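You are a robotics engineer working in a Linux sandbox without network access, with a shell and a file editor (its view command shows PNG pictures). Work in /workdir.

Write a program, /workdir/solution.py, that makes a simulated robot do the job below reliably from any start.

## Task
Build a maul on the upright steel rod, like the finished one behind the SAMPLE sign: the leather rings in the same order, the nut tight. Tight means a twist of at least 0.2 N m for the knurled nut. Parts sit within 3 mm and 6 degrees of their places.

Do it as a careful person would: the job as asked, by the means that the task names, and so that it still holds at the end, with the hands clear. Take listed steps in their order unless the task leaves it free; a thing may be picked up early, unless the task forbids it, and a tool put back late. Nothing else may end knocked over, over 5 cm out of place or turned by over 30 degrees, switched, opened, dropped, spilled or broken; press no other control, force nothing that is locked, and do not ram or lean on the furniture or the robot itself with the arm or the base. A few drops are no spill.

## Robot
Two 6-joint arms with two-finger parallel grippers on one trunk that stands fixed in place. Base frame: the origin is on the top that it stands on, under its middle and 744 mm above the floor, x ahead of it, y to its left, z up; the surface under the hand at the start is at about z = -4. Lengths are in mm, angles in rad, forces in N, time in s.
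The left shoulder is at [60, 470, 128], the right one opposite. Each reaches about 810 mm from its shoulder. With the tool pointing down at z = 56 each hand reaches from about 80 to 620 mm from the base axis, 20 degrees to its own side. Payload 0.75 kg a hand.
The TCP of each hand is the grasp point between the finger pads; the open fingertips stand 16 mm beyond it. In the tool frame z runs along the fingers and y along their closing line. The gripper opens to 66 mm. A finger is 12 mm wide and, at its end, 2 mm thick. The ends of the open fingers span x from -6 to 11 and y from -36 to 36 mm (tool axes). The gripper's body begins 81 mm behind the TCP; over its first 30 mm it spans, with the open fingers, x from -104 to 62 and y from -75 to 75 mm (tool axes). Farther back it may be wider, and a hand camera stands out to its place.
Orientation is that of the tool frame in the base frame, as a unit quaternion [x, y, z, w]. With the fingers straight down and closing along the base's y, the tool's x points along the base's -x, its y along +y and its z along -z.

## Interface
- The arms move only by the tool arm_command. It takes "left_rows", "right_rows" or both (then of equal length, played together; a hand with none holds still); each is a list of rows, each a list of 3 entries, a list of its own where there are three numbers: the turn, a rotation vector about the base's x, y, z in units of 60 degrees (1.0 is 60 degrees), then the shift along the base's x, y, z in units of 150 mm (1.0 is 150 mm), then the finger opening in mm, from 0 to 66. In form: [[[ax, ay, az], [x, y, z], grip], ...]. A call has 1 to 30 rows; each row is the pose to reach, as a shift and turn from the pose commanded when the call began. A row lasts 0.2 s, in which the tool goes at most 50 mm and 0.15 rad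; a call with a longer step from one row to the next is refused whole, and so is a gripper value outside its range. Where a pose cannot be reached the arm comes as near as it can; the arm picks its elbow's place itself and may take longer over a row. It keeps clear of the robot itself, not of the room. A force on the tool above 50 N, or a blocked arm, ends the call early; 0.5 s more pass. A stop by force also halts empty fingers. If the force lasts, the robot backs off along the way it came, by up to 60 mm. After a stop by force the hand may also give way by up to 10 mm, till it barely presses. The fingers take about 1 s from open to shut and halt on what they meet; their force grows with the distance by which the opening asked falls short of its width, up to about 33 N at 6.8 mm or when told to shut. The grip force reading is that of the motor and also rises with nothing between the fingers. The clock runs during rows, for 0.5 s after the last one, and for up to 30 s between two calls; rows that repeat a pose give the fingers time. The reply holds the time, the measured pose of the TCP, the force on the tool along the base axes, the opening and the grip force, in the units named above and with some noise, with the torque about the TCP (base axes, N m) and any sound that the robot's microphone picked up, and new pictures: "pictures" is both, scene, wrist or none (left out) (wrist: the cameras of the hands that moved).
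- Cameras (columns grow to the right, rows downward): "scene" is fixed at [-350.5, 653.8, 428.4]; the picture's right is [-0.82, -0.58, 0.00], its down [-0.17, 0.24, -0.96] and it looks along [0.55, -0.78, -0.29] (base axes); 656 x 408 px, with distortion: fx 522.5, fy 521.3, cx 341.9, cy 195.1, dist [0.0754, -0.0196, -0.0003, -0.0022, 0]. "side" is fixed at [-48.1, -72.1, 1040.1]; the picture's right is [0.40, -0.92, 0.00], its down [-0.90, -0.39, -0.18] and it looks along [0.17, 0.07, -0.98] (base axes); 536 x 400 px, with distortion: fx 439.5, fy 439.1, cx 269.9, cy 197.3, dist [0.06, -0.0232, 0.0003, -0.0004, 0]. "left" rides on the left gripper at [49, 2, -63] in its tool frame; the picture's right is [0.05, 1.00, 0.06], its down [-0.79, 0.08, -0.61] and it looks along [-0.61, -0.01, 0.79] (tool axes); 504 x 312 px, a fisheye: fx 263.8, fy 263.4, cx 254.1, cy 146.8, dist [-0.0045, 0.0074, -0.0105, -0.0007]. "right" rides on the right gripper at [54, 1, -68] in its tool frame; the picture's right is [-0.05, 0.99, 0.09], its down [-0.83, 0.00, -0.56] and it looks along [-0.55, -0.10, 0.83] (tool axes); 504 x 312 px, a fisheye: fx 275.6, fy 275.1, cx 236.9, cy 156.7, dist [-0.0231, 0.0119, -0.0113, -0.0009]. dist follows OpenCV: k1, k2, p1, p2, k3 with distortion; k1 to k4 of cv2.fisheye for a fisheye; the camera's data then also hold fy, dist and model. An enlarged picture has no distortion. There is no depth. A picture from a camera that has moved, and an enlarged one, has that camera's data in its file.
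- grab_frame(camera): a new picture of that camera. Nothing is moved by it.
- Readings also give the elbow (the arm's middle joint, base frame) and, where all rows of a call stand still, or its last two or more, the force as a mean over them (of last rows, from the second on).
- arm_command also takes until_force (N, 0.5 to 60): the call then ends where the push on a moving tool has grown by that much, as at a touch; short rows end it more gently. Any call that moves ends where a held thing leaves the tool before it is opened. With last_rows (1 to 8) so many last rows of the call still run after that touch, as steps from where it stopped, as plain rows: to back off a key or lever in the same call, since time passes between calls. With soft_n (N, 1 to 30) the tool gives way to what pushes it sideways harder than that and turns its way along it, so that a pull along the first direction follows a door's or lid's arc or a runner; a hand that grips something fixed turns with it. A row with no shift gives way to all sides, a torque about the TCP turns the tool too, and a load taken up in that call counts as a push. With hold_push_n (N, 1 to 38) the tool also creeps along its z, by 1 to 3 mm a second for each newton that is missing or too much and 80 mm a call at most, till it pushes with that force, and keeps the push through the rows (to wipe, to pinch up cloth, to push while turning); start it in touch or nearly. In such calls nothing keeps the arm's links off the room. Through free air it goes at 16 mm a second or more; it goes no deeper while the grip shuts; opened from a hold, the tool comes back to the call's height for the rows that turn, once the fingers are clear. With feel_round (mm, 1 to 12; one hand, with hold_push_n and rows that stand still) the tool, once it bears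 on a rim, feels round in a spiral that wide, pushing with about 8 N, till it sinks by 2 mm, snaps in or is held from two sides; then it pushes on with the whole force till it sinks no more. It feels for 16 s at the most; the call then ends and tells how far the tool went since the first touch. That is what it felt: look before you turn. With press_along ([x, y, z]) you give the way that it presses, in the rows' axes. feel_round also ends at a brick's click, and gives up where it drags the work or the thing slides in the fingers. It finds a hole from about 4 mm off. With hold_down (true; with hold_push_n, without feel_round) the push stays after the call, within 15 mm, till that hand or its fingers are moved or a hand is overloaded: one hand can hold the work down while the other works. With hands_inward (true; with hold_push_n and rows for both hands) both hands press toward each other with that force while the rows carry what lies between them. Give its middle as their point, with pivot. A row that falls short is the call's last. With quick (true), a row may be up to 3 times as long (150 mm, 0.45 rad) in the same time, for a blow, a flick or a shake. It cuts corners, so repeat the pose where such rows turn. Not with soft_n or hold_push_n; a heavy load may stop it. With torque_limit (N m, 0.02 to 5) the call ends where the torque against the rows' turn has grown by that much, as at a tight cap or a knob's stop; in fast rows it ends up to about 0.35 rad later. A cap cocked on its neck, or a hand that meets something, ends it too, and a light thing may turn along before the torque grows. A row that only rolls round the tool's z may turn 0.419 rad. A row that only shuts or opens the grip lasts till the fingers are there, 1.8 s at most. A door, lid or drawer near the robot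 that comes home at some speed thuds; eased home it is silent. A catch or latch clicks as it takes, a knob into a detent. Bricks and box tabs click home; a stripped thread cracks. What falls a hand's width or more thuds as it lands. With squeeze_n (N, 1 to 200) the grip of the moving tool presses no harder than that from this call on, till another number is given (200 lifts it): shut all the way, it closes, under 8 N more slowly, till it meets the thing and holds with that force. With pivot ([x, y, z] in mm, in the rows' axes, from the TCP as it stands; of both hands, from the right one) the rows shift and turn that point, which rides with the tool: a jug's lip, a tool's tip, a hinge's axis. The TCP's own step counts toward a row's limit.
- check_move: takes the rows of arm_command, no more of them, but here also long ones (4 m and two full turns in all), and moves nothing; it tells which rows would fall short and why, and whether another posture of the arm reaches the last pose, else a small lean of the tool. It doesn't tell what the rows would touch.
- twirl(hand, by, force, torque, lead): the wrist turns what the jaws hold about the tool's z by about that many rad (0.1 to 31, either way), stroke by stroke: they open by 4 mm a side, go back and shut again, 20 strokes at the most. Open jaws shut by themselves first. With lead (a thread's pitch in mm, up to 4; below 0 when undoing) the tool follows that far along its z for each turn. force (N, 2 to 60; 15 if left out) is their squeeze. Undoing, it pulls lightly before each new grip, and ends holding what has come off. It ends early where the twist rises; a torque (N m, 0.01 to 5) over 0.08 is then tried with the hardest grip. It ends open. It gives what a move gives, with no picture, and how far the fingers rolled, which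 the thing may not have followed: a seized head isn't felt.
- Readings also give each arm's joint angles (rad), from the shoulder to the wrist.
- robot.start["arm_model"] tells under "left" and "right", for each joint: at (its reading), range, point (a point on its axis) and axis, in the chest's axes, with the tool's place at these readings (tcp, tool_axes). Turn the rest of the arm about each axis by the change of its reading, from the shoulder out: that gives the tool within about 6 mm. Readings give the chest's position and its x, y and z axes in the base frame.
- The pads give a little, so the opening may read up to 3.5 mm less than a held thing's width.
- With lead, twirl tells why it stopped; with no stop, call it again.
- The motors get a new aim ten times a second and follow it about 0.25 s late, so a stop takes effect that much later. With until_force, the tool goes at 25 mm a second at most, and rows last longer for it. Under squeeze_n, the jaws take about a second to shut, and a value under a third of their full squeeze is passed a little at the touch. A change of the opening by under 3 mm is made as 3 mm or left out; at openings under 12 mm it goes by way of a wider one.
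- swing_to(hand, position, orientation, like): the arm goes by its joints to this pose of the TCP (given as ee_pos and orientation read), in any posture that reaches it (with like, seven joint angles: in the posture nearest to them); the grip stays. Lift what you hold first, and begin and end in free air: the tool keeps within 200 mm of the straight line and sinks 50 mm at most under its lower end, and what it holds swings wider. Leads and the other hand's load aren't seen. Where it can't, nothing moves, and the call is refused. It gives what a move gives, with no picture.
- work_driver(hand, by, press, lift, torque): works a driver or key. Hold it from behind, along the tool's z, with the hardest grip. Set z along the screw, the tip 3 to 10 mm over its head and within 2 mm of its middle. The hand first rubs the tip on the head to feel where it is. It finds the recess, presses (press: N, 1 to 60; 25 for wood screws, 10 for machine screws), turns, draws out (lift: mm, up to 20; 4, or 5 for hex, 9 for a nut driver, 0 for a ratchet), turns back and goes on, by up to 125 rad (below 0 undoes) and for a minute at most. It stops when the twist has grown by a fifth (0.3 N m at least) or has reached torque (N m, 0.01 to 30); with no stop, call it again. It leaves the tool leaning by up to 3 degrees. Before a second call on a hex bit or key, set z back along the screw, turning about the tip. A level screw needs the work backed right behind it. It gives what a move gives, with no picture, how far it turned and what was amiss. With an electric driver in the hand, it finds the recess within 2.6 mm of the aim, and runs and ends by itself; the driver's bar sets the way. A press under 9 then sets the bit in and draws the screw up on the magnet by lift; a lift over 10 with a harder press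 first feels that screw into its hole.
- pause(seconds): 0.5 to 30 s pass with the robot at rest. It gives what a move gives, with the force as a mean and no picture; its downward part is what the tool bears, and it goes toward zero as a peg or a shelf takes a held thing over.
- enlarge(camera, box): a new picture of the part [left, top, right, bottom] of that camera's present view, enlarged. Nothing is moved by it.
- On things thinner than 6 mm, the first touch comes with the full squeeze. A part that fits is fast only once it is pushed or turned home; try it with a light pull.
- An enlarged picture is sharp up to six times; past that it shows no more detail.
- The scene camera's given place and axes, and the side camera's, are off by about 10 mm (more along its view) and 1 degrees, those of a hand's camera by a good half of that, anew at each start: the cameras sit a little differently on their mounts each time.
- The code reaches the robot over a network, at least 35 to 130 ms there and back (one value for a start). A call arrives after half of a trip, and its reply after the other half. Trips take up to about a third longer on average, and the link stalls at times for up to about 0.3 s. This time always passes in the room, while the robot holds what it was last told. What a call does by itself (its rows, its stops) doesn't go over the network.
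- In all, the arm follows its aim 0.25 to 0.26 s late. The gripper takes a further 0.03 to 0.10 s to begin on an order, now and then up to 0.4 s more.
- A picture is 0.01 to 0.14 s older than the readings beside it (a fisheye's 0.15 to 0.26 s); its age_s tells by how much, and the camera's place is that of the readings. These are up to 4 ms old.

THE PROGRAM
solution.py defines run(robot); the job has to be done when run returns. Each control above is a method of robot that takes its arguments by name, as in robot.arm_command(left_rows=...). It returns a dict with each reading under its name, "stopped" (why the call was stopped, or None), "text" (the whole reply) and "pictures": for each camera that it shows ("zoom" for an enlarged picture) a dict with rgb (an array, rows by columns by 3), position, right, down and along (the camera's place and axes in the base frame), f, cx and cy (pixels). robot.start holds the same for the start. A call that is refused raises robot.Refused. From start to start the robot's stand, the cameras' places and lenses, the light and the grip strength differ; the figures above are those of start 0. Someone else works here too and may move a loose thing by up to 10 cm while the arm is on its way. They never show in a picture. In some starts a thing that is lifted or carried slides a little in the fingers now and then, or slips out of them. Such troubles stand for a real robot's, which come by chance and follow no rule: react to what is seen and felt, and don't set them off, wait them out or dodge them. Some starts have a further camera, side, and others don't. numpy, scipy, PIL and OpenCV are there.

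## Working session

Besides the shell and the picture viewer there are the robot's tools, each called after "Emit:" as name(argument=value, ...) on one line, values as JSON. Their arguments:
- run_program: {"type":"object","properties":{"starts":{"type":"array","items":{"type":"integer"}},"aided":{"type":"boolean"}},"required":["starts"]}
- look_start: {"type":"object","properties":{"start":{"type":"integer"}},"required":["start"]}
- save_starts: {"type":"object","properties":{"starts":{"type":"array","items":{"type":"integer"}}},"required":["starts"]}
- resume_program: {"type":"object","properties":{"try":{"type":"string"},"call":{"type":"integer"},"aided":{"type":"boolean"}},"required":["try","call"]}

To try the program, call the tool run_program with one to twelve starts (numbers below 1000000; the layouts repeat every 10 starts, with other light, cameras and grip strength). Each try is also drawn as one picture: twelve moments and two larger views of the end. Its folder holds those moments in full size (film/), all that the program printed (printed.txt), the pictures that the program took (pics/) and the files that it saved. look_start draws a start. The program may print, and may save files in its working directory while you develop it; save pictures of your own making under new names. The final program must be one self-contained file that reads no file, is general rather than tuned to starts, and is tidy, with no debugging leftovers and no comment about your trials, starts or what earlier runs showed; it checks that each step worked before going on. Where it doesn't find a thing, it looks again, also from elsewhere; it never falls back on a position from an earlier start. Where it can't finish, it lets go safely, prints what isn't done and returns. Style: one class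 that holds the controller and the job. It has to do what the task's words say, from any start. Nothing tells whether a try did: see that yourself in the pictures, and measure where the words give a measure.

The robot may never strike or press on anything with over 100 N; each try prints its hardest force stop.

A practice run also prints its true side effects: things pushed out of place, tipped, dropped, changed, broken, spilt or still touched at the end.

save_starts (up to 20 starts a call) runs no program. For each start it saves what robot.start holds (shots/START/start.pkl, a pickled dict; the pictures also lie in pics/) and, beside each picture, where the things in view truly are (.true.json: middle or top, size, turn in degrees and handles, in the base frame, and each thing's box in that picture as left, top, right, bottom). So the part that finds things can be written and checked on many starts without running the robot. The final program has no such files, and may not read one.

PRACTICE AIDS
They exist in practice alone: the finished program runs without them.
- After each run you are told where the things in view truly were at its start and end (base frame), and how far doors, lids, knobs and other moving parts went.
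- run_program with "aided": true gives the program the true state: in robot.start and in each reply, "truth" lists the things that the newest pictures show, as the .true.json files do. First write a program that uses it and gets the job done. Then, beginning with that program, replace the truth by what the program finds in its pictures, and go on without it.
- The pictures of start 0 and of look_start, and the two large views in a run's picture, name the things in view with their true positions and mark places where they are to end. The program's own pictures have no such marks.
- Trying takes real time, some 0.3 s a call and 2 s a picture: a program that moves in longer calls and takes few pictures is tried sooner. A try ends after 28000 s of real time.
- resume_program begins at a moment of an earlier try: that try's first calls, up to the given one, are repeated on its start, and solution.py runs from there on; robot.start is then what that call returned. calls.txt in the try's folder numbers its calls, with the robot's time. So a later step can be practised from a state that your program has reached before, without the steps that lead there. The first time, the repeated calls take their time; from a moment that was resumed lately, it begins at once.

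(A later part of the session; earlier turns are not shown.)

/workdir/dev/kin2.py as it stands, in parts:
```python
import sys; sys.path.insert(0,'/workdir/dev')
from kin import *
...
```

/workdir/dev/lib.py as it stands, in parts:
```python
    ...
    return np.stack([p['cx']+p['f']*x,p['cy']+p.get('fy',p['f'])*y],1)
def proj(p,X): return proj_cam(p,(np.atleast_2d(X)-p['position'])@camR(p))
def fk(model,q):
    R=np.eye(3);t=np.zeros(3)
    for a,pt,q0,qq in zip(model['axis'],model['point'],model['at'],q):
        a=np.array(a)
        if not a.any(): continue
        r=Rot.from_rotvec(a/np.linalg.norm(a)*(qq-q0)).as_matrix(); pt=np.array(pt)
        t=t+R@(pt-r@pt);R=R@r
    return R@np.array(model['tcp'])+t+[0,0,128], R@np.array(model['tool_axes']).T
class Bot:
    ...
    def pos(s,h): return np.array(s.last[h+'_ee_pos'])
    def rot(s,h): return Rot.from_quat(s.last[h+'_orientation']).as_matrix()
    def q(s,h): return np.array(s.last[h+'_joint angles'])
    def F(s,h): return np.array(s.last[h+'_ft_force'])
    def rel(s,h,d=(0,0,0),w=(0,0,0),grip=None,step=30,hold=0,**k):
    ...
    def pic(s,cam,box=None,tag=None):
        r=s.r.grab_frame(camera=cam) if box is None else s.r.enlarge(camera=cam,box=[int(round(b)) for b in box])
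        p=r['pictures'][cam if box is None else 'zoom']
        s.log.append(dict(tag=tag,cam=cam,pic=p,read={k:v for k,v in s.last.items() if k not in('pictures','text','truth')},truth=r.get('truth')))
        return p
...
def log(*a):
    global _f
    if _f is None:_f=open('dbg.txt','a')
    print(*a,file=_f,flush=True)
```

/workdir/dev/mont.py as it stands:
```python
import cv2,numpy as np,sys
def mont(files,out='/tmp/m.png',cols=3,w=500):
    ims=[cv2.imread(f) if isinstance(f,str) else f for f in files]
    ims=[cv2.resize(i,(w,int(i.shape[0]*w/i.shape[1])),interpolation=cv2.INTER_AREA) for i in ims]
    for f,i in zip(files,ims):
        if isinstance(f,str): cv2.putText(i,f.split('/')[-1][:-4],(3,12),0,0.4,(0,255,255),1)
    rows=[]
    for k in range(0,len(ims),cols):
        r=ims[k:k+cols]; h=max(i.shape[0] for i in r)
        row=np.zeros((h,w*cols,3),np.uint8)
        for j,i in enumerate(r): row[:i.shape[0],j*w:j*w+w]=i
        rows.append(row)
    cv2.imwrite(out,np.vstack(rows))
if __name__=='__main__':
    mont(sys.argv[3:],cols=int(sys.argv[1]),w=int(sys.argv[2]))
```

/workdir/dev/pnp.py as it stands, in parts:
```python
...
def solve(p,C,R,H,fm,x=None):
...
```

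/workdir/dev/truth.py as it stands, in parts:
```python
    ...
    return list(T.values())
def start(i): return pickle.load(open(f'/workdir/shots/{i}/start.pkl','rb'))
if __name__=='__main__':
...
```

View /tmp/m2.png

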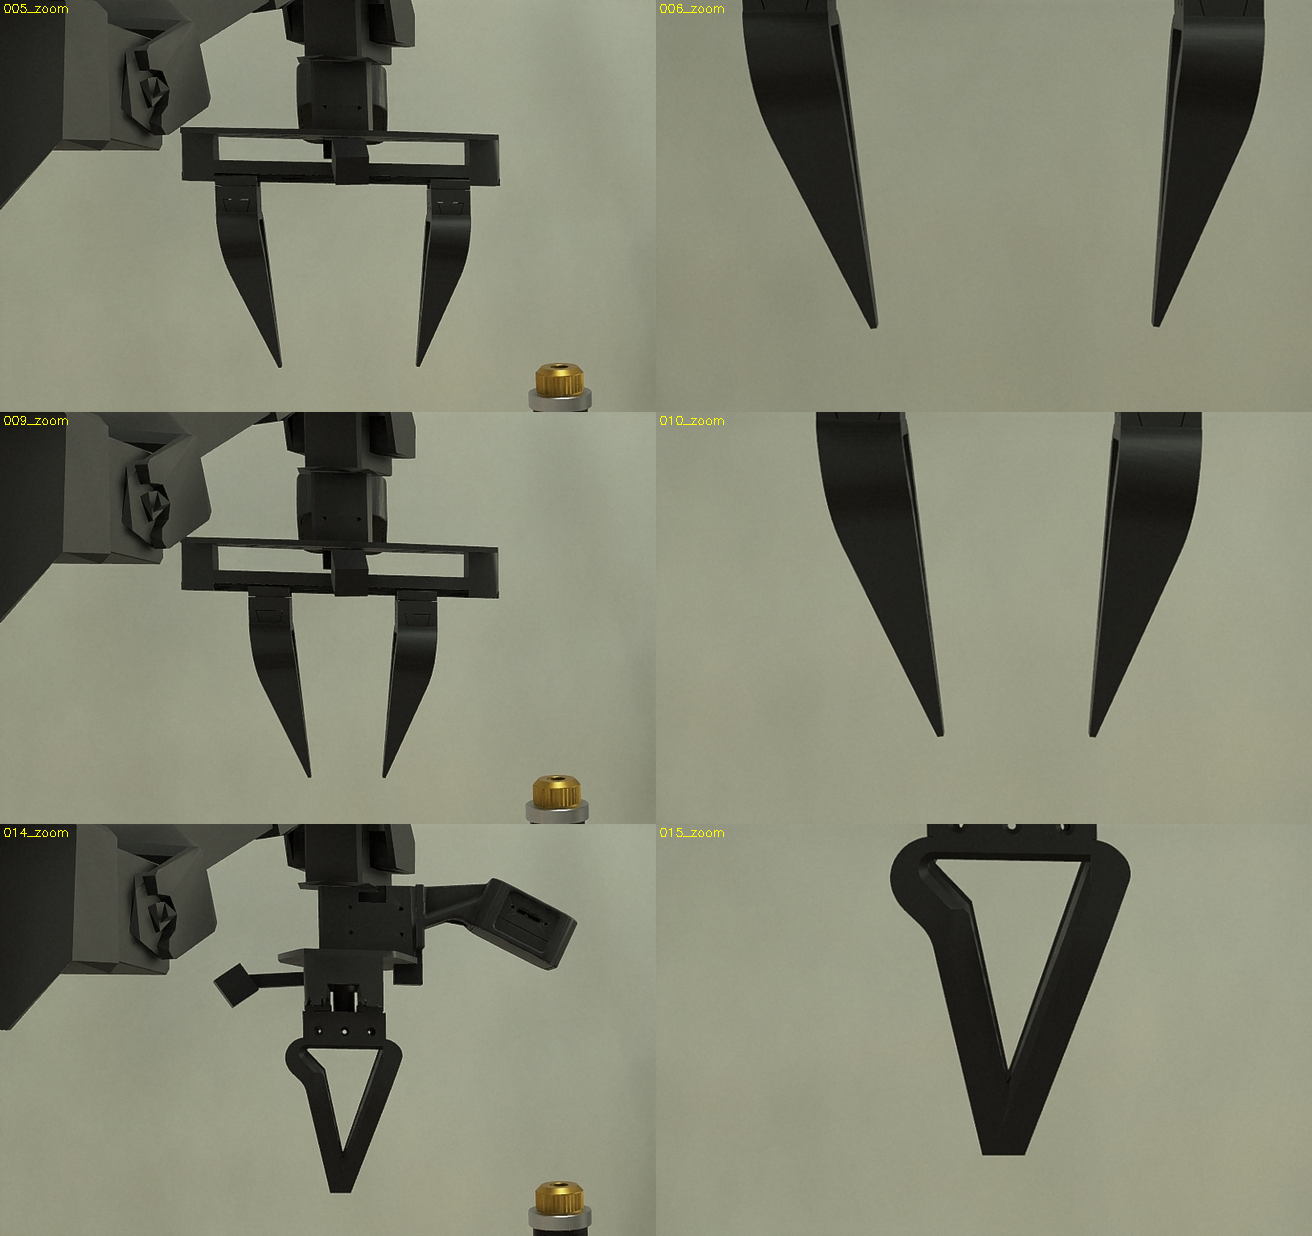

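View /tmp/m.png

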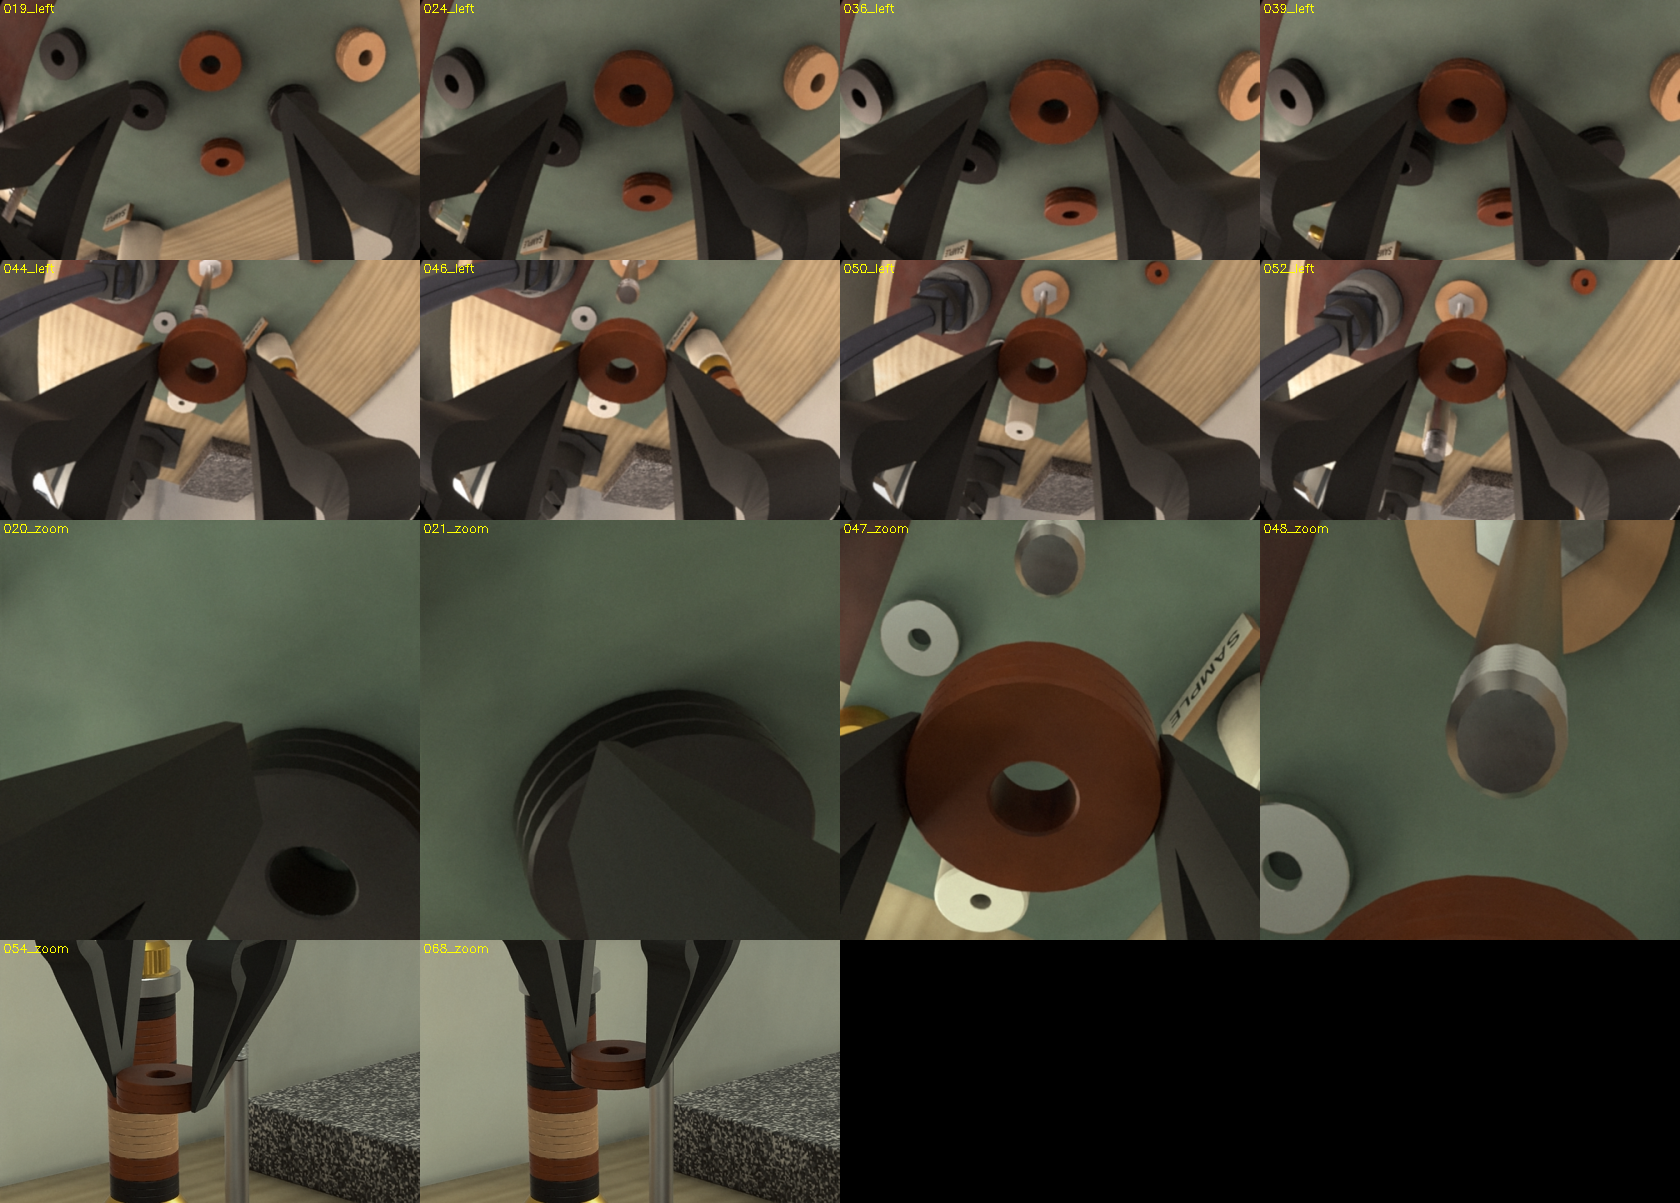

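```bash
cd /workdir && cat > dev/core.py <<'E'
"""Build a maul on the upright rod, like the sample.

Every thing of the job is a body of revolution. The hand cameras find it by its outline, and the same
sightings calibrate the arms. Each part is then measured in the fingers, brought over the rod's tip as
the same camera sees it, threaded on and checked on the stack. Lengths are in mm.
"""
from types import SimpleNamespace as Record

import cv2
import numpy as np
from scipy.optimize import least_squares, linear_sum_assignment
from scipy.spatial.transform import Rotation

UP = np.array([0.0, 0.0, 1.0])
SIDE = {"left": 1, "right": -1}
JOINTS = [0, 1, 3, 4, 5, 6]


def shape(profile, creases, hole=None):
    """A convex body of revolution: (radius, height) from foot to top, its visible creases, its bore."""
    profile = np.array(profile, float)
    height = profile[-1, 1]
    return Record(profile=profile - [0, height], creases=creases, hole=hole, height=height,
                  radius=profile[:, 0].max())


# Proportions of the things; their common scale is measured. A thing's place is the middle of its top.
SHAPES = {
    "ring": shape([(16.5, 0), (16.5, 11)], [1], 5.8),
    "pommel": shape([(19, 0), (19, 9)], [1], 5.8),
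    "nut": shape([(13.5, 0), (13.5, 11), (10.3, 15)], [2], 5.2),
    "collar": shape([(21, 0), (21, 5), (19.8, 10), (16.7, 15)], [3], 5.8),
    "head": shape([(27, 0), (24.8, 68), (22.6, 70)], [1, 2], 5.8),
    "stand": shape([(32, 0), (32, 8)], [1]),
    "tip": shape([(5, 0), (5, 10.8), (3.8, 12)], [1, 2]),
}


# ---------------------------------------------------------------- geometry

def unit(v):
    return v / (np.linalg.norm(v, axis=-1, keepdims=True) + 1e-12)


def pose(rotation, position):
    matrix = np.zeros(np.shape(rotation)[:-2] + (4, 4))
    matrix[..., :3, :3], matrix[..., :3, 3], matrix[..., 3, 3] = rotation, position, 1
    return matrix


def twist(x):
    """The pose given by a rotation vector and a shift."""
    return pose(Rotation.from_rotvec(x[:3]).as_matrix(), x[3:])


def difference(goal, start):
    """Rotation vector and shift, in base axes, that lead from one pose to another."""
    turn = Rotation.from_matrix(goal[:3, :3] @ start[:3, :3].T).as_rotvec()
    return np.r_[turn, goal[:3, 3] - start[:3, 3]]


def out_of(frame, points):
    return np.asarray(points) @ frame[:3, :3].T + frame[:3, 3]


def into(frame, points):
    return (np.asarray(points) - frame[:3, 3]) @ frame[:3, :3]


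def downward(heading, pitch=0.0, roll=0.0):
    """Tool axes with the fingers down and the camera looking along the heading (degrees)."""
    return Rotation.from_euler("ZYX", [heading, pitch, roll], degrees=True).as_matrix() @ np.diag([-1.0, 1, -1])


def chain(model, q):
    """Tool pose, joint axes and joint points of an arm, for one set of joint angles or many."""
    frame, axes, points = np.eye(4), [], []
    for k, (axis, point) in enumerate(zip(model.axes, model.points)):
        turn = Rotation.from_rotvec((q[..., k, None] - model.at[k]) * axis).as_matrix()
        frame = frame @ pose(turn, point - turn @ point)
        axes.append(frame[..., :3, :3] @ axis)
        points.append(frame[..., :3, :3] @ point + frame[..., :3, 3])
    return frame @ model.tool, np.stack(axes, -2), np.stack(points, -2)


def jacobian(tool, axes, points):
    return np.vstack([axes.T, np.cross(axes, tool[:3, 3] - points).T])


# ---------------------------------------------------------------- cameras

def lens_project(lens, points):
    """Pixels of points given in the camera's frame."""
    if lens.get("model") == "fisheye":
        side = np.hypot(points[..., 0], points[..., 1]) + 1e-9
        angle = np.arctan2(side, points[..., 2])
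        gain = angle * np.polyval([*lens["dist"][::-1], 1], angle ** 2) / side
    else:
        gain = 1 / np.maximum(points[..., 2], 1e-3)
    return points[..., :2] * gain[..., None] * [lens["f"], lens.get("fy", lens["f"])] + [lens["cx"], lens["cy"]]


def sample(image, pixels):
    """The image's values at a 2-D array of pixel positions."""
    return cv2.remap(image, pixels.astype(np.float32), None, cv2.INTER_LINEAR, borderMode=cv2.BORDER_REPLICATE)


def inside(image, pixels, margin):
    return ((pixels >= margin) & (pixels <= np.array(image.shape[1::-1]) - 1 - margin)).all(-1)


def across(lens, points, tangents):
    """Pixels of outline points (camera frame) and the outline's normals there."""
    pixels = lens_project(lens, points)
    along = unit(lens_project(lens, points + 0.1 * tangents) - pixels)
    return pixels, along[:, ::-1] * [1, -1]


def nearest_edges(image, pixels, normals, reach):
    """For each pixel: how far along its normal the most likely edge lies, and how strong that is."""
    steps = np.arange(-reach - 1.5, reach + 1.6, 0.5)
    line = pixels[:, None] + steps[:, None] * normals[:, None]
    aside = normals[:, None, ::-1] * [1, -1]
    values = sum(sample(image, line + k * aside) for k in (-1.5, 0, 1.5)) / 3
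    slope, steps = np.linalg.norm(values[:, 4:] - values[:, :-4], axis=2), steps[3:-3]
    before, middle, after = slope[:, :-2], slope[:, 1:-1], slope[:, 2:]
    merit = ((middle >= before) & (middle > after)) * np.sqrt(middle) * np.exp(-(steps / reach) ** 2)
    best = np.arange(len(pixels)), merit.argmax(1)
    bend = np.maximum(2 * middle[best] - before[best] - after[best], 1e-6)
    fraction = np.clip((after[best] - before[best]) / (2 * bend), -1, 1)
    return steps[best[1]] + 0.5 * fraction, middle[best] * (merit[best] > 0)


def fit_edges(lens, image, model, spread, reaches, usable):
    """Fit the parameters of model(x) -> (points, tangents) to the image's edges, starting from zero.

    Returns them, and for each point in use whether an edge was found on it.
    """
    x, spread = np.zeros(len(spread)), np.asarray(spread, float)
    for reach in reaches:
        use = usable(x)
        if use.sum() < 12:
            return x, np.zeros(1, bool)
        pixels, normals = across(lens, *(part[use] for part in model(x)))
        offset, strength = nearest_edges(image, pixels, normals, reach)
        slopes = np.array([((lens_project(lens, model(x + 1e-3 * step)[0][use]) - pixels) * normals).sum(1) * 1e3
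                           for step in np.diag(spread)]).T
        trust, miss = strength ** 2 / (strength ** 2 + 8 ** 2), offset
        for width in (reach, reach / 2, reach / 4, reach / 4):
            weighted = slopes.T * trust / (1 + (miss / width) ** 2) ** 2
            change = np.linalg.solve(weighted @ slopes + np.eye(len(x)), weighted @ offset - x / spread)
            miss = offset - slopes @ change
        x = x + change * spread
    return x, (np.abs(miss) < 0.45 * reaches[-1]) & (strength > 4)
E
cat > dev/fing.py <<'E'
import sys; sys.path.insert(0,'/workdir/dev')
from core import *
import pickle,glob
from mont import mont
np.set_printoptions(precision=3,suppress=True,linewidth=160)
def campose(p): return pose(np.array([p['right'],p['down'],p['along']]).T,p['position'])
def toolpose(r,h): return pose(Rotation.from_quat(r[h+'_orientation']).as_matrix(),r[h+'_ee_pos'])
D=[]
for i in range(20):
    s=pickle.load(open(f'/workdir/shots/{i}/start.pkl','rb'))
    for h in SIDE:
        p=s['pictures'][h];im=p['rgb'].astype(np.float32)
        for r in glob.glob(f'/workdir/runs/004_start{i}/log.pkl'):
            im=np.mean([im]+[l['pic']['rgb'] for l in pickle.load(open(r,'rb')) if l['tag']=='cal' and l['cam']==h][:3],0).astype(np.float32)
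        D.append(dict(p=p,im=im,M=np.linalg.inv(toolpose(s,h))@campose(p),op=s[h+'_opening']))
g0=np.array([7.5,-2.5,2,.27,.47,.345,.1,0])
def edges(g,op):
    y=op/2+g[7];a=np.array([g[0],y+g[2],16]);b=np.array([g[0],y,16]);c=np.array([g[1],y,16]);P=[];T=[]
    for p,q,n in ((a+40*np.array([g[3],g[4],-1]),a,24),(a,b,2),(b,c,8),(c,c+45*np.array([-g[5],g[6],-1]),24)):
        t=(np.arange(n)[:,None]+.8)/(n+.6);P.append(p+t*(q-p));T.append(unit(q-p)+0*t)
    P=np.vstack(P);T=np.vstack(T);return np.vstack([P,P*[1,-1,1]]),np.vstack([T,T*[-1,1,-1]])
def fit(d,g,first):
    P,T=edges(g,d['op']);p=d['p']
    if first:
        G=np.mgrid[-12:12.1:1,-12:12.1:1,-12:12.1:1.5].reshape(3,-1).T
        c=into(d['M'],P[::2]);_,n=across(p,c,T[::2]@d['M'][:3,:3]);px=lens_project(p,c[None]-G[:,None]);L=np.log(d['im'].mean(2)+10)
        sc=np.clip(sample(L,px-3*n)-sample(L,px+3*n),-.4,.4).mean(1);k=abs(sc).argmax();d['sc']=sc[k]
        d['M1']=d['M']@twist(np.r_[0,0,0,G[k]])
    def model(x):
        M=d['M1']@twist(x);return into(M,P),T@M[:3,:3]
    x,ok=fit_edges(p,d['im'],model,[.02]*3+[4]*3,(6,4,3,2),lambda x:inside(d['im'],lens_project(p,model(x)[0]),4))
    d['M1']=d['M1']@twist(x);d['ok']=ok.mean()
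    px,n=across(p,*model(x*0));o,st=nearest_edges(d['im'],px,n,2.5);d['e']=(px+o[:,None]*n,n,(st>8)&inside(d['im'],px,4))
g=g0.copy()
for it in range(3):
    for d in D: fit(d,g,it==0)
    def f(z):
        out=[]
        for k,d in enumerate(D):
            M=d['M1']@twist(z[8+6*k:14+6*k]);uv,n,w=d['e']
            out+=[((lens_project(d['p'],into(M,edges(z[:8],d['op'])[0]))-uv)*n).sum(1)*w/.3,difference(M,d['M'])/([.02]*3+[6]*3)]
        return np.concatenate(out)
    m=len(f(np.r_[g,np.zeros(240)]))//40;S=np.zeros((m*40,248),bool);S[:,:8]=1
    for k in range(40):S[k*m:(k+1)*m,8+6*k:14+6*k]=1
    r=least_squares(f,np.r_[g,np.zeros(240)],loss='soft_l1',jac_sparsity=S,x_scale='jac',max_nfev=25);g=r.x[:8];print(g,np.median(abs(r.fun))*.3)
    for k,d in enumerate(D): d['M1']=d['M1']@twist(r.x[8+6*k:14+6*k])
E=np.array([difference(d['M1'],d['M']) for d in D]);E[:,:3]*=57.3
print(E.mean(0),E.std(0),abs(E).max(0));print(np.round([d['ok'] for d in D],2),np.round([d['sc'] for d in D],2));print(E[:2])
print('true cam pos',np.mean([d['M1'][:3,3] for d in D],0),np.std([d['M1'][:3,3] for d in D],0))
ims=[]
for d in D[3:7]:
    im=cv2.resize(d['im'][...,::-1].astype(np.uint8),None,fx=2,fy=2)
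    for u in lens_project(d['p'],into(d['M1'],edges(g,d['op'])[0])): cv2.circle(im,tuple((u*2+1).astype(int)),1,(0,0,255),-1)
    ims.append(im)
mont(ims[:2],cols=2,w=700)
E
time python3 dev/fing.py
cat > /tmp/c.py <<'E'
import sys; sys.path.insert(0,'/workdir/dev')
from lib import *
L=pickle.load(open('/workdir/runs/003_start0/log.pkl','rb'));m=L[0]['model']['left'];E=[]
for l in L[1:]:
    r=l['read'];p,R=fk(m,r['left_joint angles']);E.append(np.r_[p-r['left_ee_pos'],Rot.from_matrix(R@Rot.from_quat(r['left_orientation']).as_matrix().T).as_rotvec(degrees=True)])
E=np.array(E);print(E[:14].mean(0),E[:14].std(0),E[14:].mean(0),E[14:].std(0))
np.set_printoptions(precision=4)
for k in ('right_ee_pos','right_orientation','right_joint angles'): print(np.std([l['read'][k] for l in L[3:]],0))
E
python3 /tmp/c.py
```

```text
[10.077  0.519  1.776  0.224  0.367  0.357  0.094 -0.86 ] 0.08108991046310053
[ 9.238 -0.497  1.628  0.203  0.435  0.358  0.1   -0.768] 0.058245379805771776
[ 9.022 -0.752  1.62   0.203  0.434  0.358  0.1   -0.658] 0.0566270908961179
[-0.135 -0.155  0.032  0.503 -0.199  0.767] [0.395 0.414 0.374 4.008 3.026 4.657] [ 0.789  0.911  0.876 12.206  6.82  10.137]
[1.   1.   0.99 1.   1.   1.   1.   1.   1.   1.   0.97 0.99 1.   1.   1.   1.   1.   0.99 1.   1.   1.   0.99 1.   1.   1.   1.   1.   1.   1.   1.   0.99
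 1.   1.   1.   1.   0.97 1.   1.   0.99 0.99] [0.36 0.34 0.34 0.35 0.36 0.37 0.35 0.33 0.34 0.36 0.34 0.33 0.33 0.37 0.32 0.34 0.39 0.34 0.34 0.35 0.34 0.33 0.33 0.33 0.35 0.34 0.34 0.35 0.35 0.36 0.29
 0.33 0.36 0.34 0.35 0.35 0.34 0.36 0.37 0.33]
[[-0.02  -0.011 -0.628  2.053  3.622  1.202]
 [ 0.343 -0.394  0.184 -6.164  5.136  6.238]]
true cam pos [ 49.496  -0.594 -63.445] [4.788 5.149 5.17 ]
[-0.02 -0.05  0.04 -0.02 -0.01 -0.01] [0.22 0.29 0.27 0.09 0.05 0.09] [ 0.06  0.04 -0.05 -0.01  0.02  0.01] [0.21 0.21 0.44 0.07 0.05 0.08]
[0.0213 0.     0.    ]
[0. 0. 0. 0.]
[0. 0. 0. 0. 0. 0. 0.]
real	0m10.649s
user	0m10.408s
sys	0m0.430s
```

View /tmp/m.png

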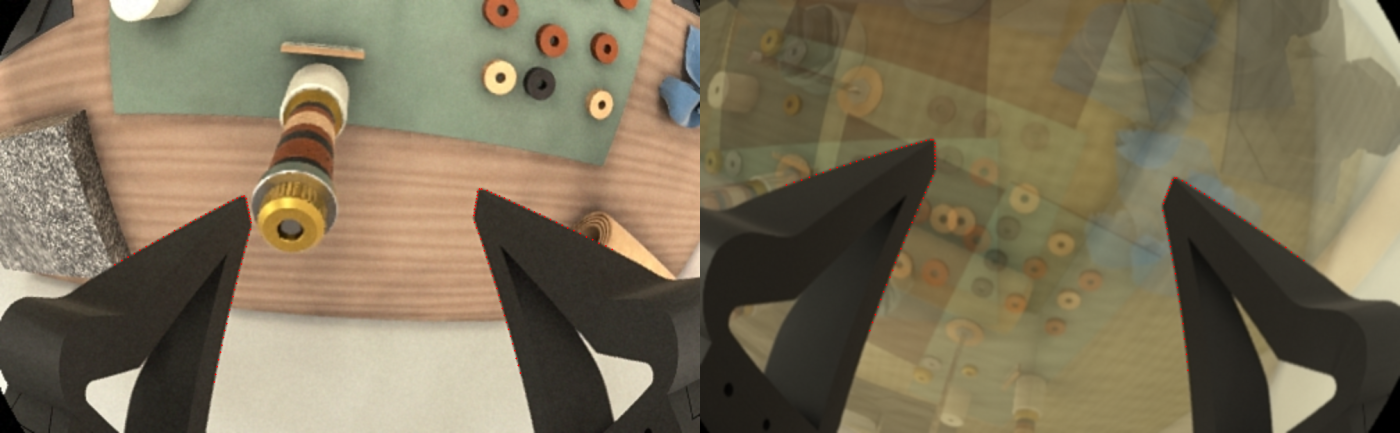

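```bash
cd /workdir && cp dev/core.py dev/maul.py && cat >> dev/maul.py <<'E'


def edge_directions(image, floor):
    """For each pixel the doubled angle of its edge normal as a vector, of length 0 (flat) to 1 (sharp edge)."""
    image = cv2.GaussianBlur(image, (0, 0), 0.8)
    gx, gy = cv2.Sobel(image, -1, 1, 0) / 8, cv2.Sobel(image, -1, 0, 1) / 8
    xx, yy, xy = (gx * gx).sum(2), (gy * gy).sum(2), (gx * gy).sum(2)
    energy = xx + yy
    norm = 0.5 * energy + 0.5 * cv2.dilate(energy, np.ones((3, 3))) + floor ** 2
    return np.dstack([xx - yy, 2 * xy]) / norm[..., None]


def doubled(normals):
    return np.stack([normals[..., 0] ** 2 - normals[..., 1] ** 2, 2 * normals[..., 0] * normals[..., 1]], -1)


# ---------------------------------------------------------------- fingers

def finger_corners(opening):
    """The outline of one finger as the hand's camera sees it: near outer edge, tip, far inner edge."""
    inner = opening / 2 - 0.3
    return np.array([[16.5, inner + 19.0, -24], [8.4, inner + 1.65, TIP], [8.4, inner, TIP], [-1.5, inner, TIP],
                     [-17.6, inner + 4.5, -29]])


def camera_mount(lens, image, nominal, opening):
    """The camera's pose in the tool frame, from the outline of the fingers, and how well that fits."""
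    corners = finger_corners(opening)
    pieces = [(a + (np.arange(n)[:, None] + 0.8) / (n + 0.6) * (b - a), np.tile(unit(b - a), (n, 1)))
              for a, b, n in zip(corners, corners[1:], (24, 2, 8, 24))]
    points, tangents = (np.vstack(part) for part in zip(*pieces))
    points, tangents = np.vstack([points, points * [1, -1, 1]]), np.vstack([tangents, tangents * [-1, 1, -1]])
    shifts = np.mgrid[-16:16.1:1.0, -16:16.1:1.0, -18:18.1:2.0].reshape(3, -1).T
    local = into(nominal, points[::2])
    normals = across(lens, local, tangents[::2] @ nominal[:3, :3])[1]
    pixels, light = lens_project(lens, local - shifts[:, None]), np.log(image.mean(2) + 10)
    contrast = np.clip(sample(light, pixels - 3 * normals) - sample(light, pixels + 3 * normals), -0.4, 0.4)
    rough = nominal @ pose(np.eye(3), shifts[contrast.mean(1).argmax()])

    def model(x):
        mount = rough @ twist(x)
        return into(mount, points), tangents @ mount[:3, :3]

    x, found = fit_edges(lens, image, model, [0.02] * 3 + [4] * 3, (6, 4, 3, 2, 2),
                         lambda x: inside(image, lens_project(lens, model(x)[0]), 4))
    return rough @ twist(x), found.mean()


def in_sight(view, points, margin=3):
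    """Which points (camera frame) lie in the picture and not behind a finger."""
    free = inside(view.image, lens_project(view.lens, points), margin) & (points[..., 2] > 1)
    flat = points[..., :2] / np.maximum(points[..., 2:], 1)
    for hull in view.fingers:
        sides, away = np.roll(hull, -1, 0) - hull, flat[..., None, :] - hull
        free &= ((sides[:, 0] * away[..., 1] - sides[:, 1] * away[..., 0]) / np.hypot(*sides.T) < -0.012).any(-1)
    return free


def finger_hulls(mount, opening):
    corners = finger_corners(opening)
    corners = np.vstack([corners, corners[0] + [6, 7, -16], corners[-1] + [-11, 3, -32], corners[-1] + [-11, 26, -32]])
    sides = [into(mount, corners * [1, side, 1]) for side in (1, -1)]
    return [cv2.convexHull((c[:, :2] / c[:, 2:]).astype(np.float32))[:, 0].astype(float) for c in sides]


# ---------------------------------------------------------------- finding round things

def outline(body, eye):
    """Points and tangents of the edges that an eye sees of a shape, all in the shape's frame."""
    radii, heights = body.profile.T
    outward, upward = np.diff(heights), -np.diff(radii)
    spacing, points, tangents = body.radius / 8, [], []

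    def rim(radius, height):
        angles = np.linspace(0, 2 * np.pi, max(24, int(2 * np.pi * radius / spacing)), endpoint=False)
        radial = np.c_[np.cos(angles), np.sin(angles), 0 * angles]
        return radius * radial + height * UP, np.cross(UP, radial), radial

    for k, (radius, height) in enumerate(body.profile):
        ring, along, radial = rim(radius, height)
        facing = outward * ((radial @ eye)[:, None] - radii[:-1]) + upward * (eye[2] - heights[:-1]) > 0
        facing = np.c_[np.full(len(ring), eye[2] < heights[0]), facing, np.full(len(ring), eye[2] > 0)]
        seen = facing[:, k] | facing[:, k + 1] if k in body.creases else facing[:, k] ^ facing[:, k + 1]
        points.append(ring[seen])
        tangents.append(along[seen])
    for k in np.flatnonzero(outward > 0):
        grazing = (radii[k] - upward[k] * (eye[2] - heights[k]) / outward[k]) / (np.hypot(*eye[:2]) + 1e-9)
        for sign in (1, -1) if abs(grazing) < 1 else ():
            angle = np.arctan2(eye[1], eye[0]) + sign * np.arccos(grazing)
            low, high = np.outer(radii[k:k + 2], [np.cos(angle), np.sin(angle), 0]) + np.outer(heights[k:k + 2], UP)
            count = int(np.linalg.norm(np.cross(high - low, unit(eye - low))) / spacing + 0.5)
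            points.append(low + (np.arange(count)[:, None] + 0.5) / max(count, 1) * (high - low))
            tangents.append(np.tile(unit(high - low), (count, 1)))
    if body.hole:
        ring, along, _ = rim(body.hole, 0)
        floor = ring - body.height * UP
        through = np.hypot(*(floor + (eye - floor) * body.height / (eye[2] + body.height))[:, :2].T) < body.hole - 1.5
        points += [ring, floor[through]]
        tangents += [along, along[through]]
    return np.vstack(points), np.vstack(tangents)


def match_outline(view, body, scale, place, slack, sizes):
    """Slide a shape's outline over the picture, about a guessed pose; gives the best top (camera frame)."""
    frame = np.linalg.inv(view.frame) @ place
    top = frame[:3, 3]
    points, tangents = outline(body, into(frame, np.zeros(3)) / scale)
    pixels, normals = across(view.lens, out_of(frame, points * scale), tangents @ frame[:3, :3].T)
    sideways = unit(np.cross(top, [[0, 1, 0], np.cross(top, [0, 1, 0])]))
    middle = lens_project(view.lens, top)
    per_mm = lens_project(view.lens, top + sideways) - middle
    level = max(0, int(2 * np.log2(np.linalg.norm(per_mm, axis=1).min() * body.radius * scale / 20)))
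    shrink = 2 ** (-level / 2)
    if level not in view.fields:
        small = cv2.resize(view.image, None, fx=shrink, fy=shrink, interpolation=cv2.INTER_AREA)
        view.fields[level] = np.pad(cv2.GaussianBlur(edge_directions(small, 1.5), (0, 0), 0.7), ((1, 1), (1, 1), (0, 0)))
    count = min(22, int(np.linalg.norm(per_mm, axis=1).max() * shrink * slack / 1.2) + 1)
    shifts = np.mgrid[-count:count + 1, -count:count + 1].reshape(2, -1).T * slack / count
    scores = []
    for size in sizes:
        at = (middle + (pixels - middle) * size + (shifts @ per_mm)[:, None] + 0.5) * shrink + 0.5
        scores.append(np.einsum("spk,pk->s", sample(view.fields[level], at), doubled(normals)) / len(pixels))
    size, shift = np.unravel_index(np.argmax(scores), np.shape(scores))
    return unit(top + shifts[shift] @ sideways) * np.linalg.norm(top) / sizes[size], scores[size][shift]


def locate(view, body, scale, top, slack, sizes=(0.96, 1, 1.04), lean=1e-4, axes=np.eye(3)):
    """Find a shape near a guessed top: its top and axis, and the share of its outline that is really there."""
    rough, score = match_outline(view, body, scale, pose(axes, top), slack, sizes)
    frame = pose(view.frame[:3, :3].T @ axes, rough)
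    size = body.radius * scale * view.lens["f"] / np.linalg.norm(rough)
    last = max(2.0, size / 40)
    for reaches in ((max(2.5, size / 12), max(2.0, size / 20)), (1.3 * last, last, last)):
        points, tangents = outline(body, into(frame, np.zeros(3)) / scale)
        start = pose(view.frame[:3, :3].T @ axes, frame[:3, 3]) if lean < 0.01 else frame

        def model(x):
            moved = start @ twist(np.r_[x[3:], 0, x[:3]])
            return out_of(moved, points * scale), tangents @ moved[:3, :3].T

        x, found = fit_edges(view.lens, view.image, model, [0.05 * np.linalg.norm(rough)] * 3 + [lean] * 2, reaches,
                             lambda x: in_sight(view, model(x)[0]))
        frame = start @ twist(np.r_[x[3:], 0, x[:3]])
    place = view.frame @ frame
    return Record(top=place[:3, 3], axis=place[:3, 2], place=place, ray=frame[:3, 3] / scale, size=size, score=score,
                  support=found.mean(), seen=len(found) / len(points))


def top_colour(view, body, scale, place):
    """The middle colour of a shape's top face."""
    angles = np.linspace(0, 2 * np.pi, 24, endpoint=False)
    outer = body.profile[-1, 0]
    radii = np.linspace(body.hole or 0.6 * outer, outer, 6)[1:-1, None, None] * scale
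    points = into(view.frame, out_of(place, radii * np.c_[np.cos(angles), np.sin(angles), 0 * angles]))
    return np.median(sample(view.image, lens_project(view.lens, points)).reshape(-1, 3), 0)


def round_spots(view, level):
    """Places on a level plane where the picture shows something round, the clearest first."""
    cell = 1.25
    grid = np.dstack(np.meshgrid(np.arange(-80, 560, cell), np.arange(-500, 500, cell)))
    ground = np.dstack([grid, np.full(grid.shape[:2], level)])
    local = into(view.frame, ground)
    coarse = local[::4, ::4]
    steep = (view.frame[2, 3] - level) > 0.55 * np.linalg.norm(coarse, axis=2)
    free = cv2.resize((in_sight(view, coarse) & steep).astype(np.float32), grid.shape[1::-1])
    field = edge_directions(sample(view.image, lens_project(view.lens, local)), 2.0) * free[..., None]
    offsets = np.dstack(np.meshgrid(*[np.arange(-32, 33) * cell] * 2))
    distance, radial = np.linalg.norm(offsets, axis=2), doubled(unit(offsets))

    def circle(radius):
        band = np.exp(-0.5 * ((distance - radius) / 1.2) ** 2)
        return sum(cv2.filter2D(field[..., k], -1, (band * radial[..., k] / band.sum()).astype(np.float32))
                   for k in (0, 1))

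    rims = np.max([circle(radius) for radius in np.arange(11.0, 37, 1.6)], 0)
    score = cv2.GaussianBlur(rims + 0.4 * np.maximum(circle(6.0), 0), (0, 0), 1) * (free > 0.9)
    spots = []
    while len(spots) < 22 and score.max() > 0.3:
        row, column = np.unravel_index(score.argmax(), score.shape)
        spots.append(ground[row, column])
        cv2.circle(score, (int(column), int(row)), int(20 / cell), 0, -1)
    return spots


def on_level(eye, point, level):
    """Where the line of sight through a point meets a level plane."""
    return eye + (point - eye) * (level - eye[2]) / (point[2] - eye[2])


# ---------------------------------------------------------------- the controller and the job

class MaulBuilder:
    def __init__(self, robot):
        self.robot = robot
        self.arms = [self.describe_arm(name) for name in SIDE]
        self.scale = 1.0
        self.board = 4.0
        self.things = []
        self.sightings = []
        self.take_readings(robot.start)

    # ------------------------------------------------------------ arms

    def describe_arm(self, name):
        start = self.robot.start
        data, lens = start["arm_model"][name], start["pictures"][name]
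        chest = pose(np.transpose(start["chest axes"]), start["chest position"])
        model = Record(at=np.array(data["at"])[JOINTS], limits=np.array(data["range"])[JOINTS].T,
                       axes=unit(np.array(data["axis"])[JOINTS]) @ chest[:3, :3].T,
                       points=out_of(chest, np.array(data["point"])[JOINTS]),
                       tool=chest @ pose(Rotation.from_matrix(np.transpose(data["tool_axes"])).as_matrix(), data["tcp"]))
        tool = pose(Rotation.from_quat(start[name + "_orientation"]).as_matrix(), start[name + "_ee_pos"])
        axes = Rotation.from_matrix(np.transpose([lens["right"], lens["down"], lens["along"]])).as_matrix()
        return Record(name=name, side=SIDE[name], model=model, mount=np.linalg.inv(tool) @ pose(axes, lens["position"]),
                      errors=np.zeros(len(ERROR_SPREAD)), lag=np.zeros(6), grip=OPEN, q=None, opening=OPEN, force=None)

    def take_readings(self, reply):
        """Keep each arm's joint angles, sharpened by the reading of its pose, its opening and its force."""
        for arm in self.arms:
            if arm.name + "_ee_pos" not in reply:
                continue
            q = np.array(reply[arm.name + "_joint angles"])[JOINTS]
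            read = pose(Rotation.from_quat(reply[arm.name + "_orientation"]).as_matrix(), reply[arm.name + "_ee_pos"])
            links = chain(arm.model, q)
            trust = np.repeat([1 / 0.0012, 1 / 0.15], 3)
            rows = np.vstack([jacobian(*links) * trust[:, None], np.eye(6) / 0.0007])
            arm.q = q + np.linalg.lstsq(rows, np.r_[difference(read, links[0]) * trust, np.zeros(6)], rcond=None)[0]
            arm.opening = reply[arm.name + "_opening"]
            arm.force = np.array(reply.get(arm.name + "_mean force", reply[arm.name + "_ft_force"]))
        return reply

    @staticmethod
    def true_tool(arm, q=None, errors=None):
        """The tool's true pose at motor angles q: the joints sit off their readings and sag under gravity."""
        q, errors = arm.q if q is None else q, arm.errors if errors is None else errors
        tool, axes, points = chain(arm.model, q)
        hand = tool[..., :3, :] @ [-10, 0, -100, 1]
        centres = np.concatenate([(points[..., :-1, :] + points[..., 1:, :]) / 2, hand[..., None, :]], -2)
        borne = np.triu(np.ones((6, 6))) * LINK_WEIGHTS
        torque = (axes * np.cross(borne @ centres - borne.sum(1)[:, None] * points, -UP)).sum(-1) / 1000
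        return twist(errors[18:]) @ chain(arm.model, q + errors[:6] + errors[6:12] * torque)[0]

    def joints_for(self, arm, goal, q=None):
        """Motor angles that put the true tool at the goal, or None."""
        q = arm.q if q is None else q
        for _ in range(30):
            miss = difference(goal, self.true_tool(arm, q))
            if np.abs(miss * [300, 300, 300, 1, 1, 1]).max() < 0.03:
                q = np.r_[q[:5], (q[5] + np.pi) % (2 * np.pi) - np.pi]
                low, high = arm.model.limits
                return q if (q > low + 0.03).all() and (q < high - 0.03).all() else None
            step = np.linalg.lstsq(jacobian(*chain(arm.model, q)), miss, rcond=None)[0]
            q = q + step / max(1, np.abs(step).max() / 0.5)
        return None

    def play(self, arm, commands, **options):
        """Send the arm through commanded joint angles; each joint trails its command by its friction."""
        start = chain(arm.model, arm.q + arm.lag)[0]
        steps = [difference(tool, start) for tool in chain(arm.model, np.array(commands))[0]]
        rows = [[(step[:3] / np.radians(60)).tolist(), (step[3:] / 150).tolist(), float(arm.grip)] for step in steps]
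        reply = self.take_readings(self.robot.arm_command(**{arm.name + "_rows": rows}, **options))
        arm.lag = np.clip(commands[-1] - arm.q, -FRICTION_LAG, FRICTION_LAG)
        return reply

    def move(self, arm, *goals, step=35.0, **options):
        """Take the true tool along straight lines through the goals. Tells whether nothing stopped it."""
        q, lag, commands = arm.q, arm.lag, []
        for goal in goals:
            first, last, start = q, self.joints_for(arm, goal, q), self.true_tool(arm, q)
            if last is None:
                raise RuntimeError(f"the {arm.name} hand cannot reach {goal[:3, 3].round()}")
            way = difference(goal, start)
            turn = max(np.linalg.norm(way[:3]), np.abs(last - first).max())
            count = int(max(np.linalg.norm(way[3:]) / step, turn / 0.115)) + 1
            for share in np.arange(1, count + 1) / count:
                blend = first + share * (last - first)
                between = pose(self.true_tool(arm, blend)[:3, :3], start[:3, 3] + share * way[3:])
                reached = self.joints_for(arm, between, blend)
                reached = blend if reached is None else reached
                lag = np.where(np.abs(reached - q) > 0.0006, np.sign(reached - q) * FRICTION_LAG, lag)
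                q = reached
                commands.append(q + lag)
        commands.append(commands[-1])
        for k in range(0, len(commands), 24):
            if self.play(arm, commands[k:k + 24], **options)["stopped"]:
                return False
        return True

    def settle(self, arm, goal, tolerance):
        """Close in on a nearby goal till the tool is within the tolerance sideways."""
        for _ in range(6):
            miss = difference(goal, self.true_tool(arm))
            if np.hypot(*miss[3:5]) < tolerance and abs(miss[5]) < 2 * tolerance:
                return
            self.move(arm, goal)

    # ------------------------------------------------------------ looking

    def view_of(self, arm, lens):
        mount = arm.mount @ twist(arm.errors[12:18])
        return Record(lens=lens, image=lens["rgb"].astype(np.float32), frame=self.true_tool(arm) @ mount,
                      fingers=finger_hulls(arm.mount, arm.opening), fields={})

    def look(self, arm):
        return self.view_of(arm, self.robot.grab_frame(camera=arm.name)["pictures"][arm.name])

    def look_closely(self, arm, point, radius):
        """An enlarged view of a ball round a point."""
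        lens = self.robot.start["pictures"][arm.name]
        height, width = lens["rgb"].shape[:2]
        local = into(self.true_tool(arm) @ arm.mount, point)
        half = np.clip(lens["f"] * radius / np.linalg.norm(local), 36, 120)
        middle = np.clip(lens_project(lens, local), half, [width - half, height - half])
        box = [int(value) for value in (*(middle - half), *(middle + half))]
        return self.view_of(arm, self.robot.enlarge(camera=arm.name, box=box)["pictures"]["zoom"])

    def viewpoint(self, arm, target, height, heading, pitch=0.0, roll=0.0, slant=22.0):
        """The tool pose at a height from which the camera sees the target clear of the fingers."""
        axes = downward(heading, pitch, roll)
        sight = axes @ [-np.sin(np.radians(slant)), 0, np.cos(np.radians(slant))]
        offset = axes @ arm.mount[:3, 3]
        return pose(axes, target + sight * (height + offset[2] - target[2]) / sight[2] - offset)
E
python3 - <<'E'
s=open('/workdir/dev/maul.py').read()
s=s.replace('''JOINTS = [0, 1, 3, 4, 5, 6]
''','''JOINTS = [0, 1, 3, 4, 5, 6]
OPEN = 66.0
TIP = 16.0  # the fingertips stand this far beyond the TCP
LINK_WEIGHTS = np.array([0, 7.8, 3.1, 4.0, 1.2, 6.9])  # N
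FRICTION_LAG = np.array([0.003, 0.006, 0.009, 0.004, 0.004, 0.004])  # rad
# How far an arm may be off its readings: joint offsets, sag per N m, the camera's mount, the arm's foot.
ERROR_SPREAD = np.r_[0.02, 0.02, 0.02, 0.05, 0.05, 0.05, 1e-6, 0.004, 0.005, 0.02, 0.02, 1e-6,
                     [0.003] * 3, [0.4] * 3, [0.004] * 3, [1.5] * 3]
''')
open('/workdir/dev/maul.py','w').write(s)
E
cat > dev/rec.py <<'E'
import pickle,numpy as np,cv2,glob,time
np.set_printoptions(precision=2,suppress=True,linewidth=180)
_f=None
def log(*a):
    global _f
    if _f is None:_f=open('dbg.txt','a')
    print(*a,file=_f,flush=True)
class Rec:
    """wraps the robot, records every reply (pictures are saved by the runner)"""
    def __init__(s,robot):
        s._r=robot;s.start=robot.start;s.Refused=robot.Refused;s.n=0;s._f=open('calls.pkl','wb');s.tag=None;s.truth={};s.t=0;s._put('start',{},robot.start)
    def _put(s,name,k,r):
        d=dict(r);d['pictures']={c:{a:b for a,b in p.items() if a!='rgb'} for c,p in r.get('pictures',{}).items()}
        s.t=r.get('time',s.t);s.last=r
        pickle.dump(dict(n=s.n,name=name,args=k,reply=d,tag=s.tag),s._f);s._f.flush()
    def __getattr__(s,name):
        def f(**k):
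            r=getattr(s._r,name)(**k);s.n+=1;s._put(name,k,r);return r
        return f
def load(run,images=True):
    out=[];f=open(run+'/calls.pkl','rb')
    while 1:
        try: out.append(pickle.load(f))
        except EOFError: break
    files={c:sorted(glob.glob(f'{run}/pics/*_{c}.png'),key=lambda x:int(x.split('/')[-1].split('_')[0])) for c in ('left','right','zoom','scene','side')}
    for c in out:
        for cam,p in c['reply']['pictures'].items():
            p['file']=files[cam].pop(0) if files[cam] else None
            if images and p['file']:p['rgb']=cv2.imread(p['file'])[...,::-1].copy()
    return out
class Replay:
    Refused=ValueError
    def __init__(s,run): s.calls=load(run);s.start=s.calls[0]['reply'];s.n=0;s.t=0
    def __getattr__(s,name):
        def f(**k):
            s.n+=1;c=s.calls[s.n];assert c['name']==name,(s.n,name,c['name']);s.t=c['reply'].get('time',s.t);s.last=c['reply'];return c['reply']
        return f
E
cat > solution.py <<'E'
import sys; sys.path.insert(0,'/workdir/dev')
from maul import *
from rec import *
def run(robot):
    robot=Rec(robot);b=MaulBuilder(robot);T={}
    def note():
        for t in robot.last.get('truth',[]):
            if 'size' in t and any(w in t['name'] for w in('ring','maul head','collar','pommel','nut','rod','finished')): T[t['name'],round(t['centre'][0]/20),round(t['centre'][1]/20)]=t
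    note()
    for a in b.arms:
        p=b.true_tool(a);p[2,3]=320;b.move(a,p)
    for a in b.arms:
        b.move(a,pose(downward(-85*a.side,8),[190,360*a.side,310]))
        v=b.look(a);note();a.mount,ok=camera_mount(v.lens,(v.image+robot.start['pictures'][a.name]['rgb'])/2,a.mount,66);log(a.mount,ok)
    for a in b.arms:
        g=a.side
        rod=[t for t in T.values() if 'rod' in t['name']][0];smp=[t for t in T.values() if 'finished' in t['name']][0]
        mine=[t for t in T.values() if ('ring' in t['name'])==(g>0) and t is not rod and t is not smp]
        c=np.mean([t['centre'] for t in mine],0);c[2]=10
        tip=np.r_[rod['centre'][:2],rod['foot_top_z'][1]]
        for k,(tg,h,hd,pi,ro) in enumerate([(c,310,-85,5,0),(c,300,-10,15,0),(c,300,-170,15,0),(c,290,-100,0,20),(tip,tip[2]+35,-140,0,0),(tip,tip[2]+35,-80,0,0),(tip,tip[2]+35,-10,0,0),(tip,tip[2]+35,50,0,0),(c,290,-60,0,-20),(c,200,-100,-20,0),(c,110,-100,-20,0),(c,290,-90,0,0),(np.array(smp['centre']),280,-80,-25,0)]):
            goal=b.viewpoint(a,tg,h,hd*g,pi,ro*g)
            if b.joints_for(a,goal) is None: log('unreach',k);continue
            b.move(a,goal);e=[difference(goal,b.true_tool(a))[3:]]
            if tg is tip:
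                for i in range(3): b.move(a,goal);e.append(difference(goal,b.true_tool(a))[3:])
            log(a.name,k,*e)
            robot.tag='wide';v=b.look(a);note()
            for t in ([rod] if tg is tip else [smp] if k==12 else (mine[k%2::2] if g>0 else mine)+[rod]):
                p=np.array(t['centre'])
                if t is rod:p=tip if tg is tip else np.r_[p[:2],10]
                if in_sight(v,into(v.frame,p),15): robot.tag=('tip' if tg is tip else t['name'],t);b.look_closely(a,p,15 if tg is tip else 110 if t is smp else 45)
        b.move(a,pose(downward(-85*a.side,8),[190,360*a.side,310]))
    pickle.dump(list(T.values()),open('truth.pkl','wb'))
E
```

```text
(no output)
```

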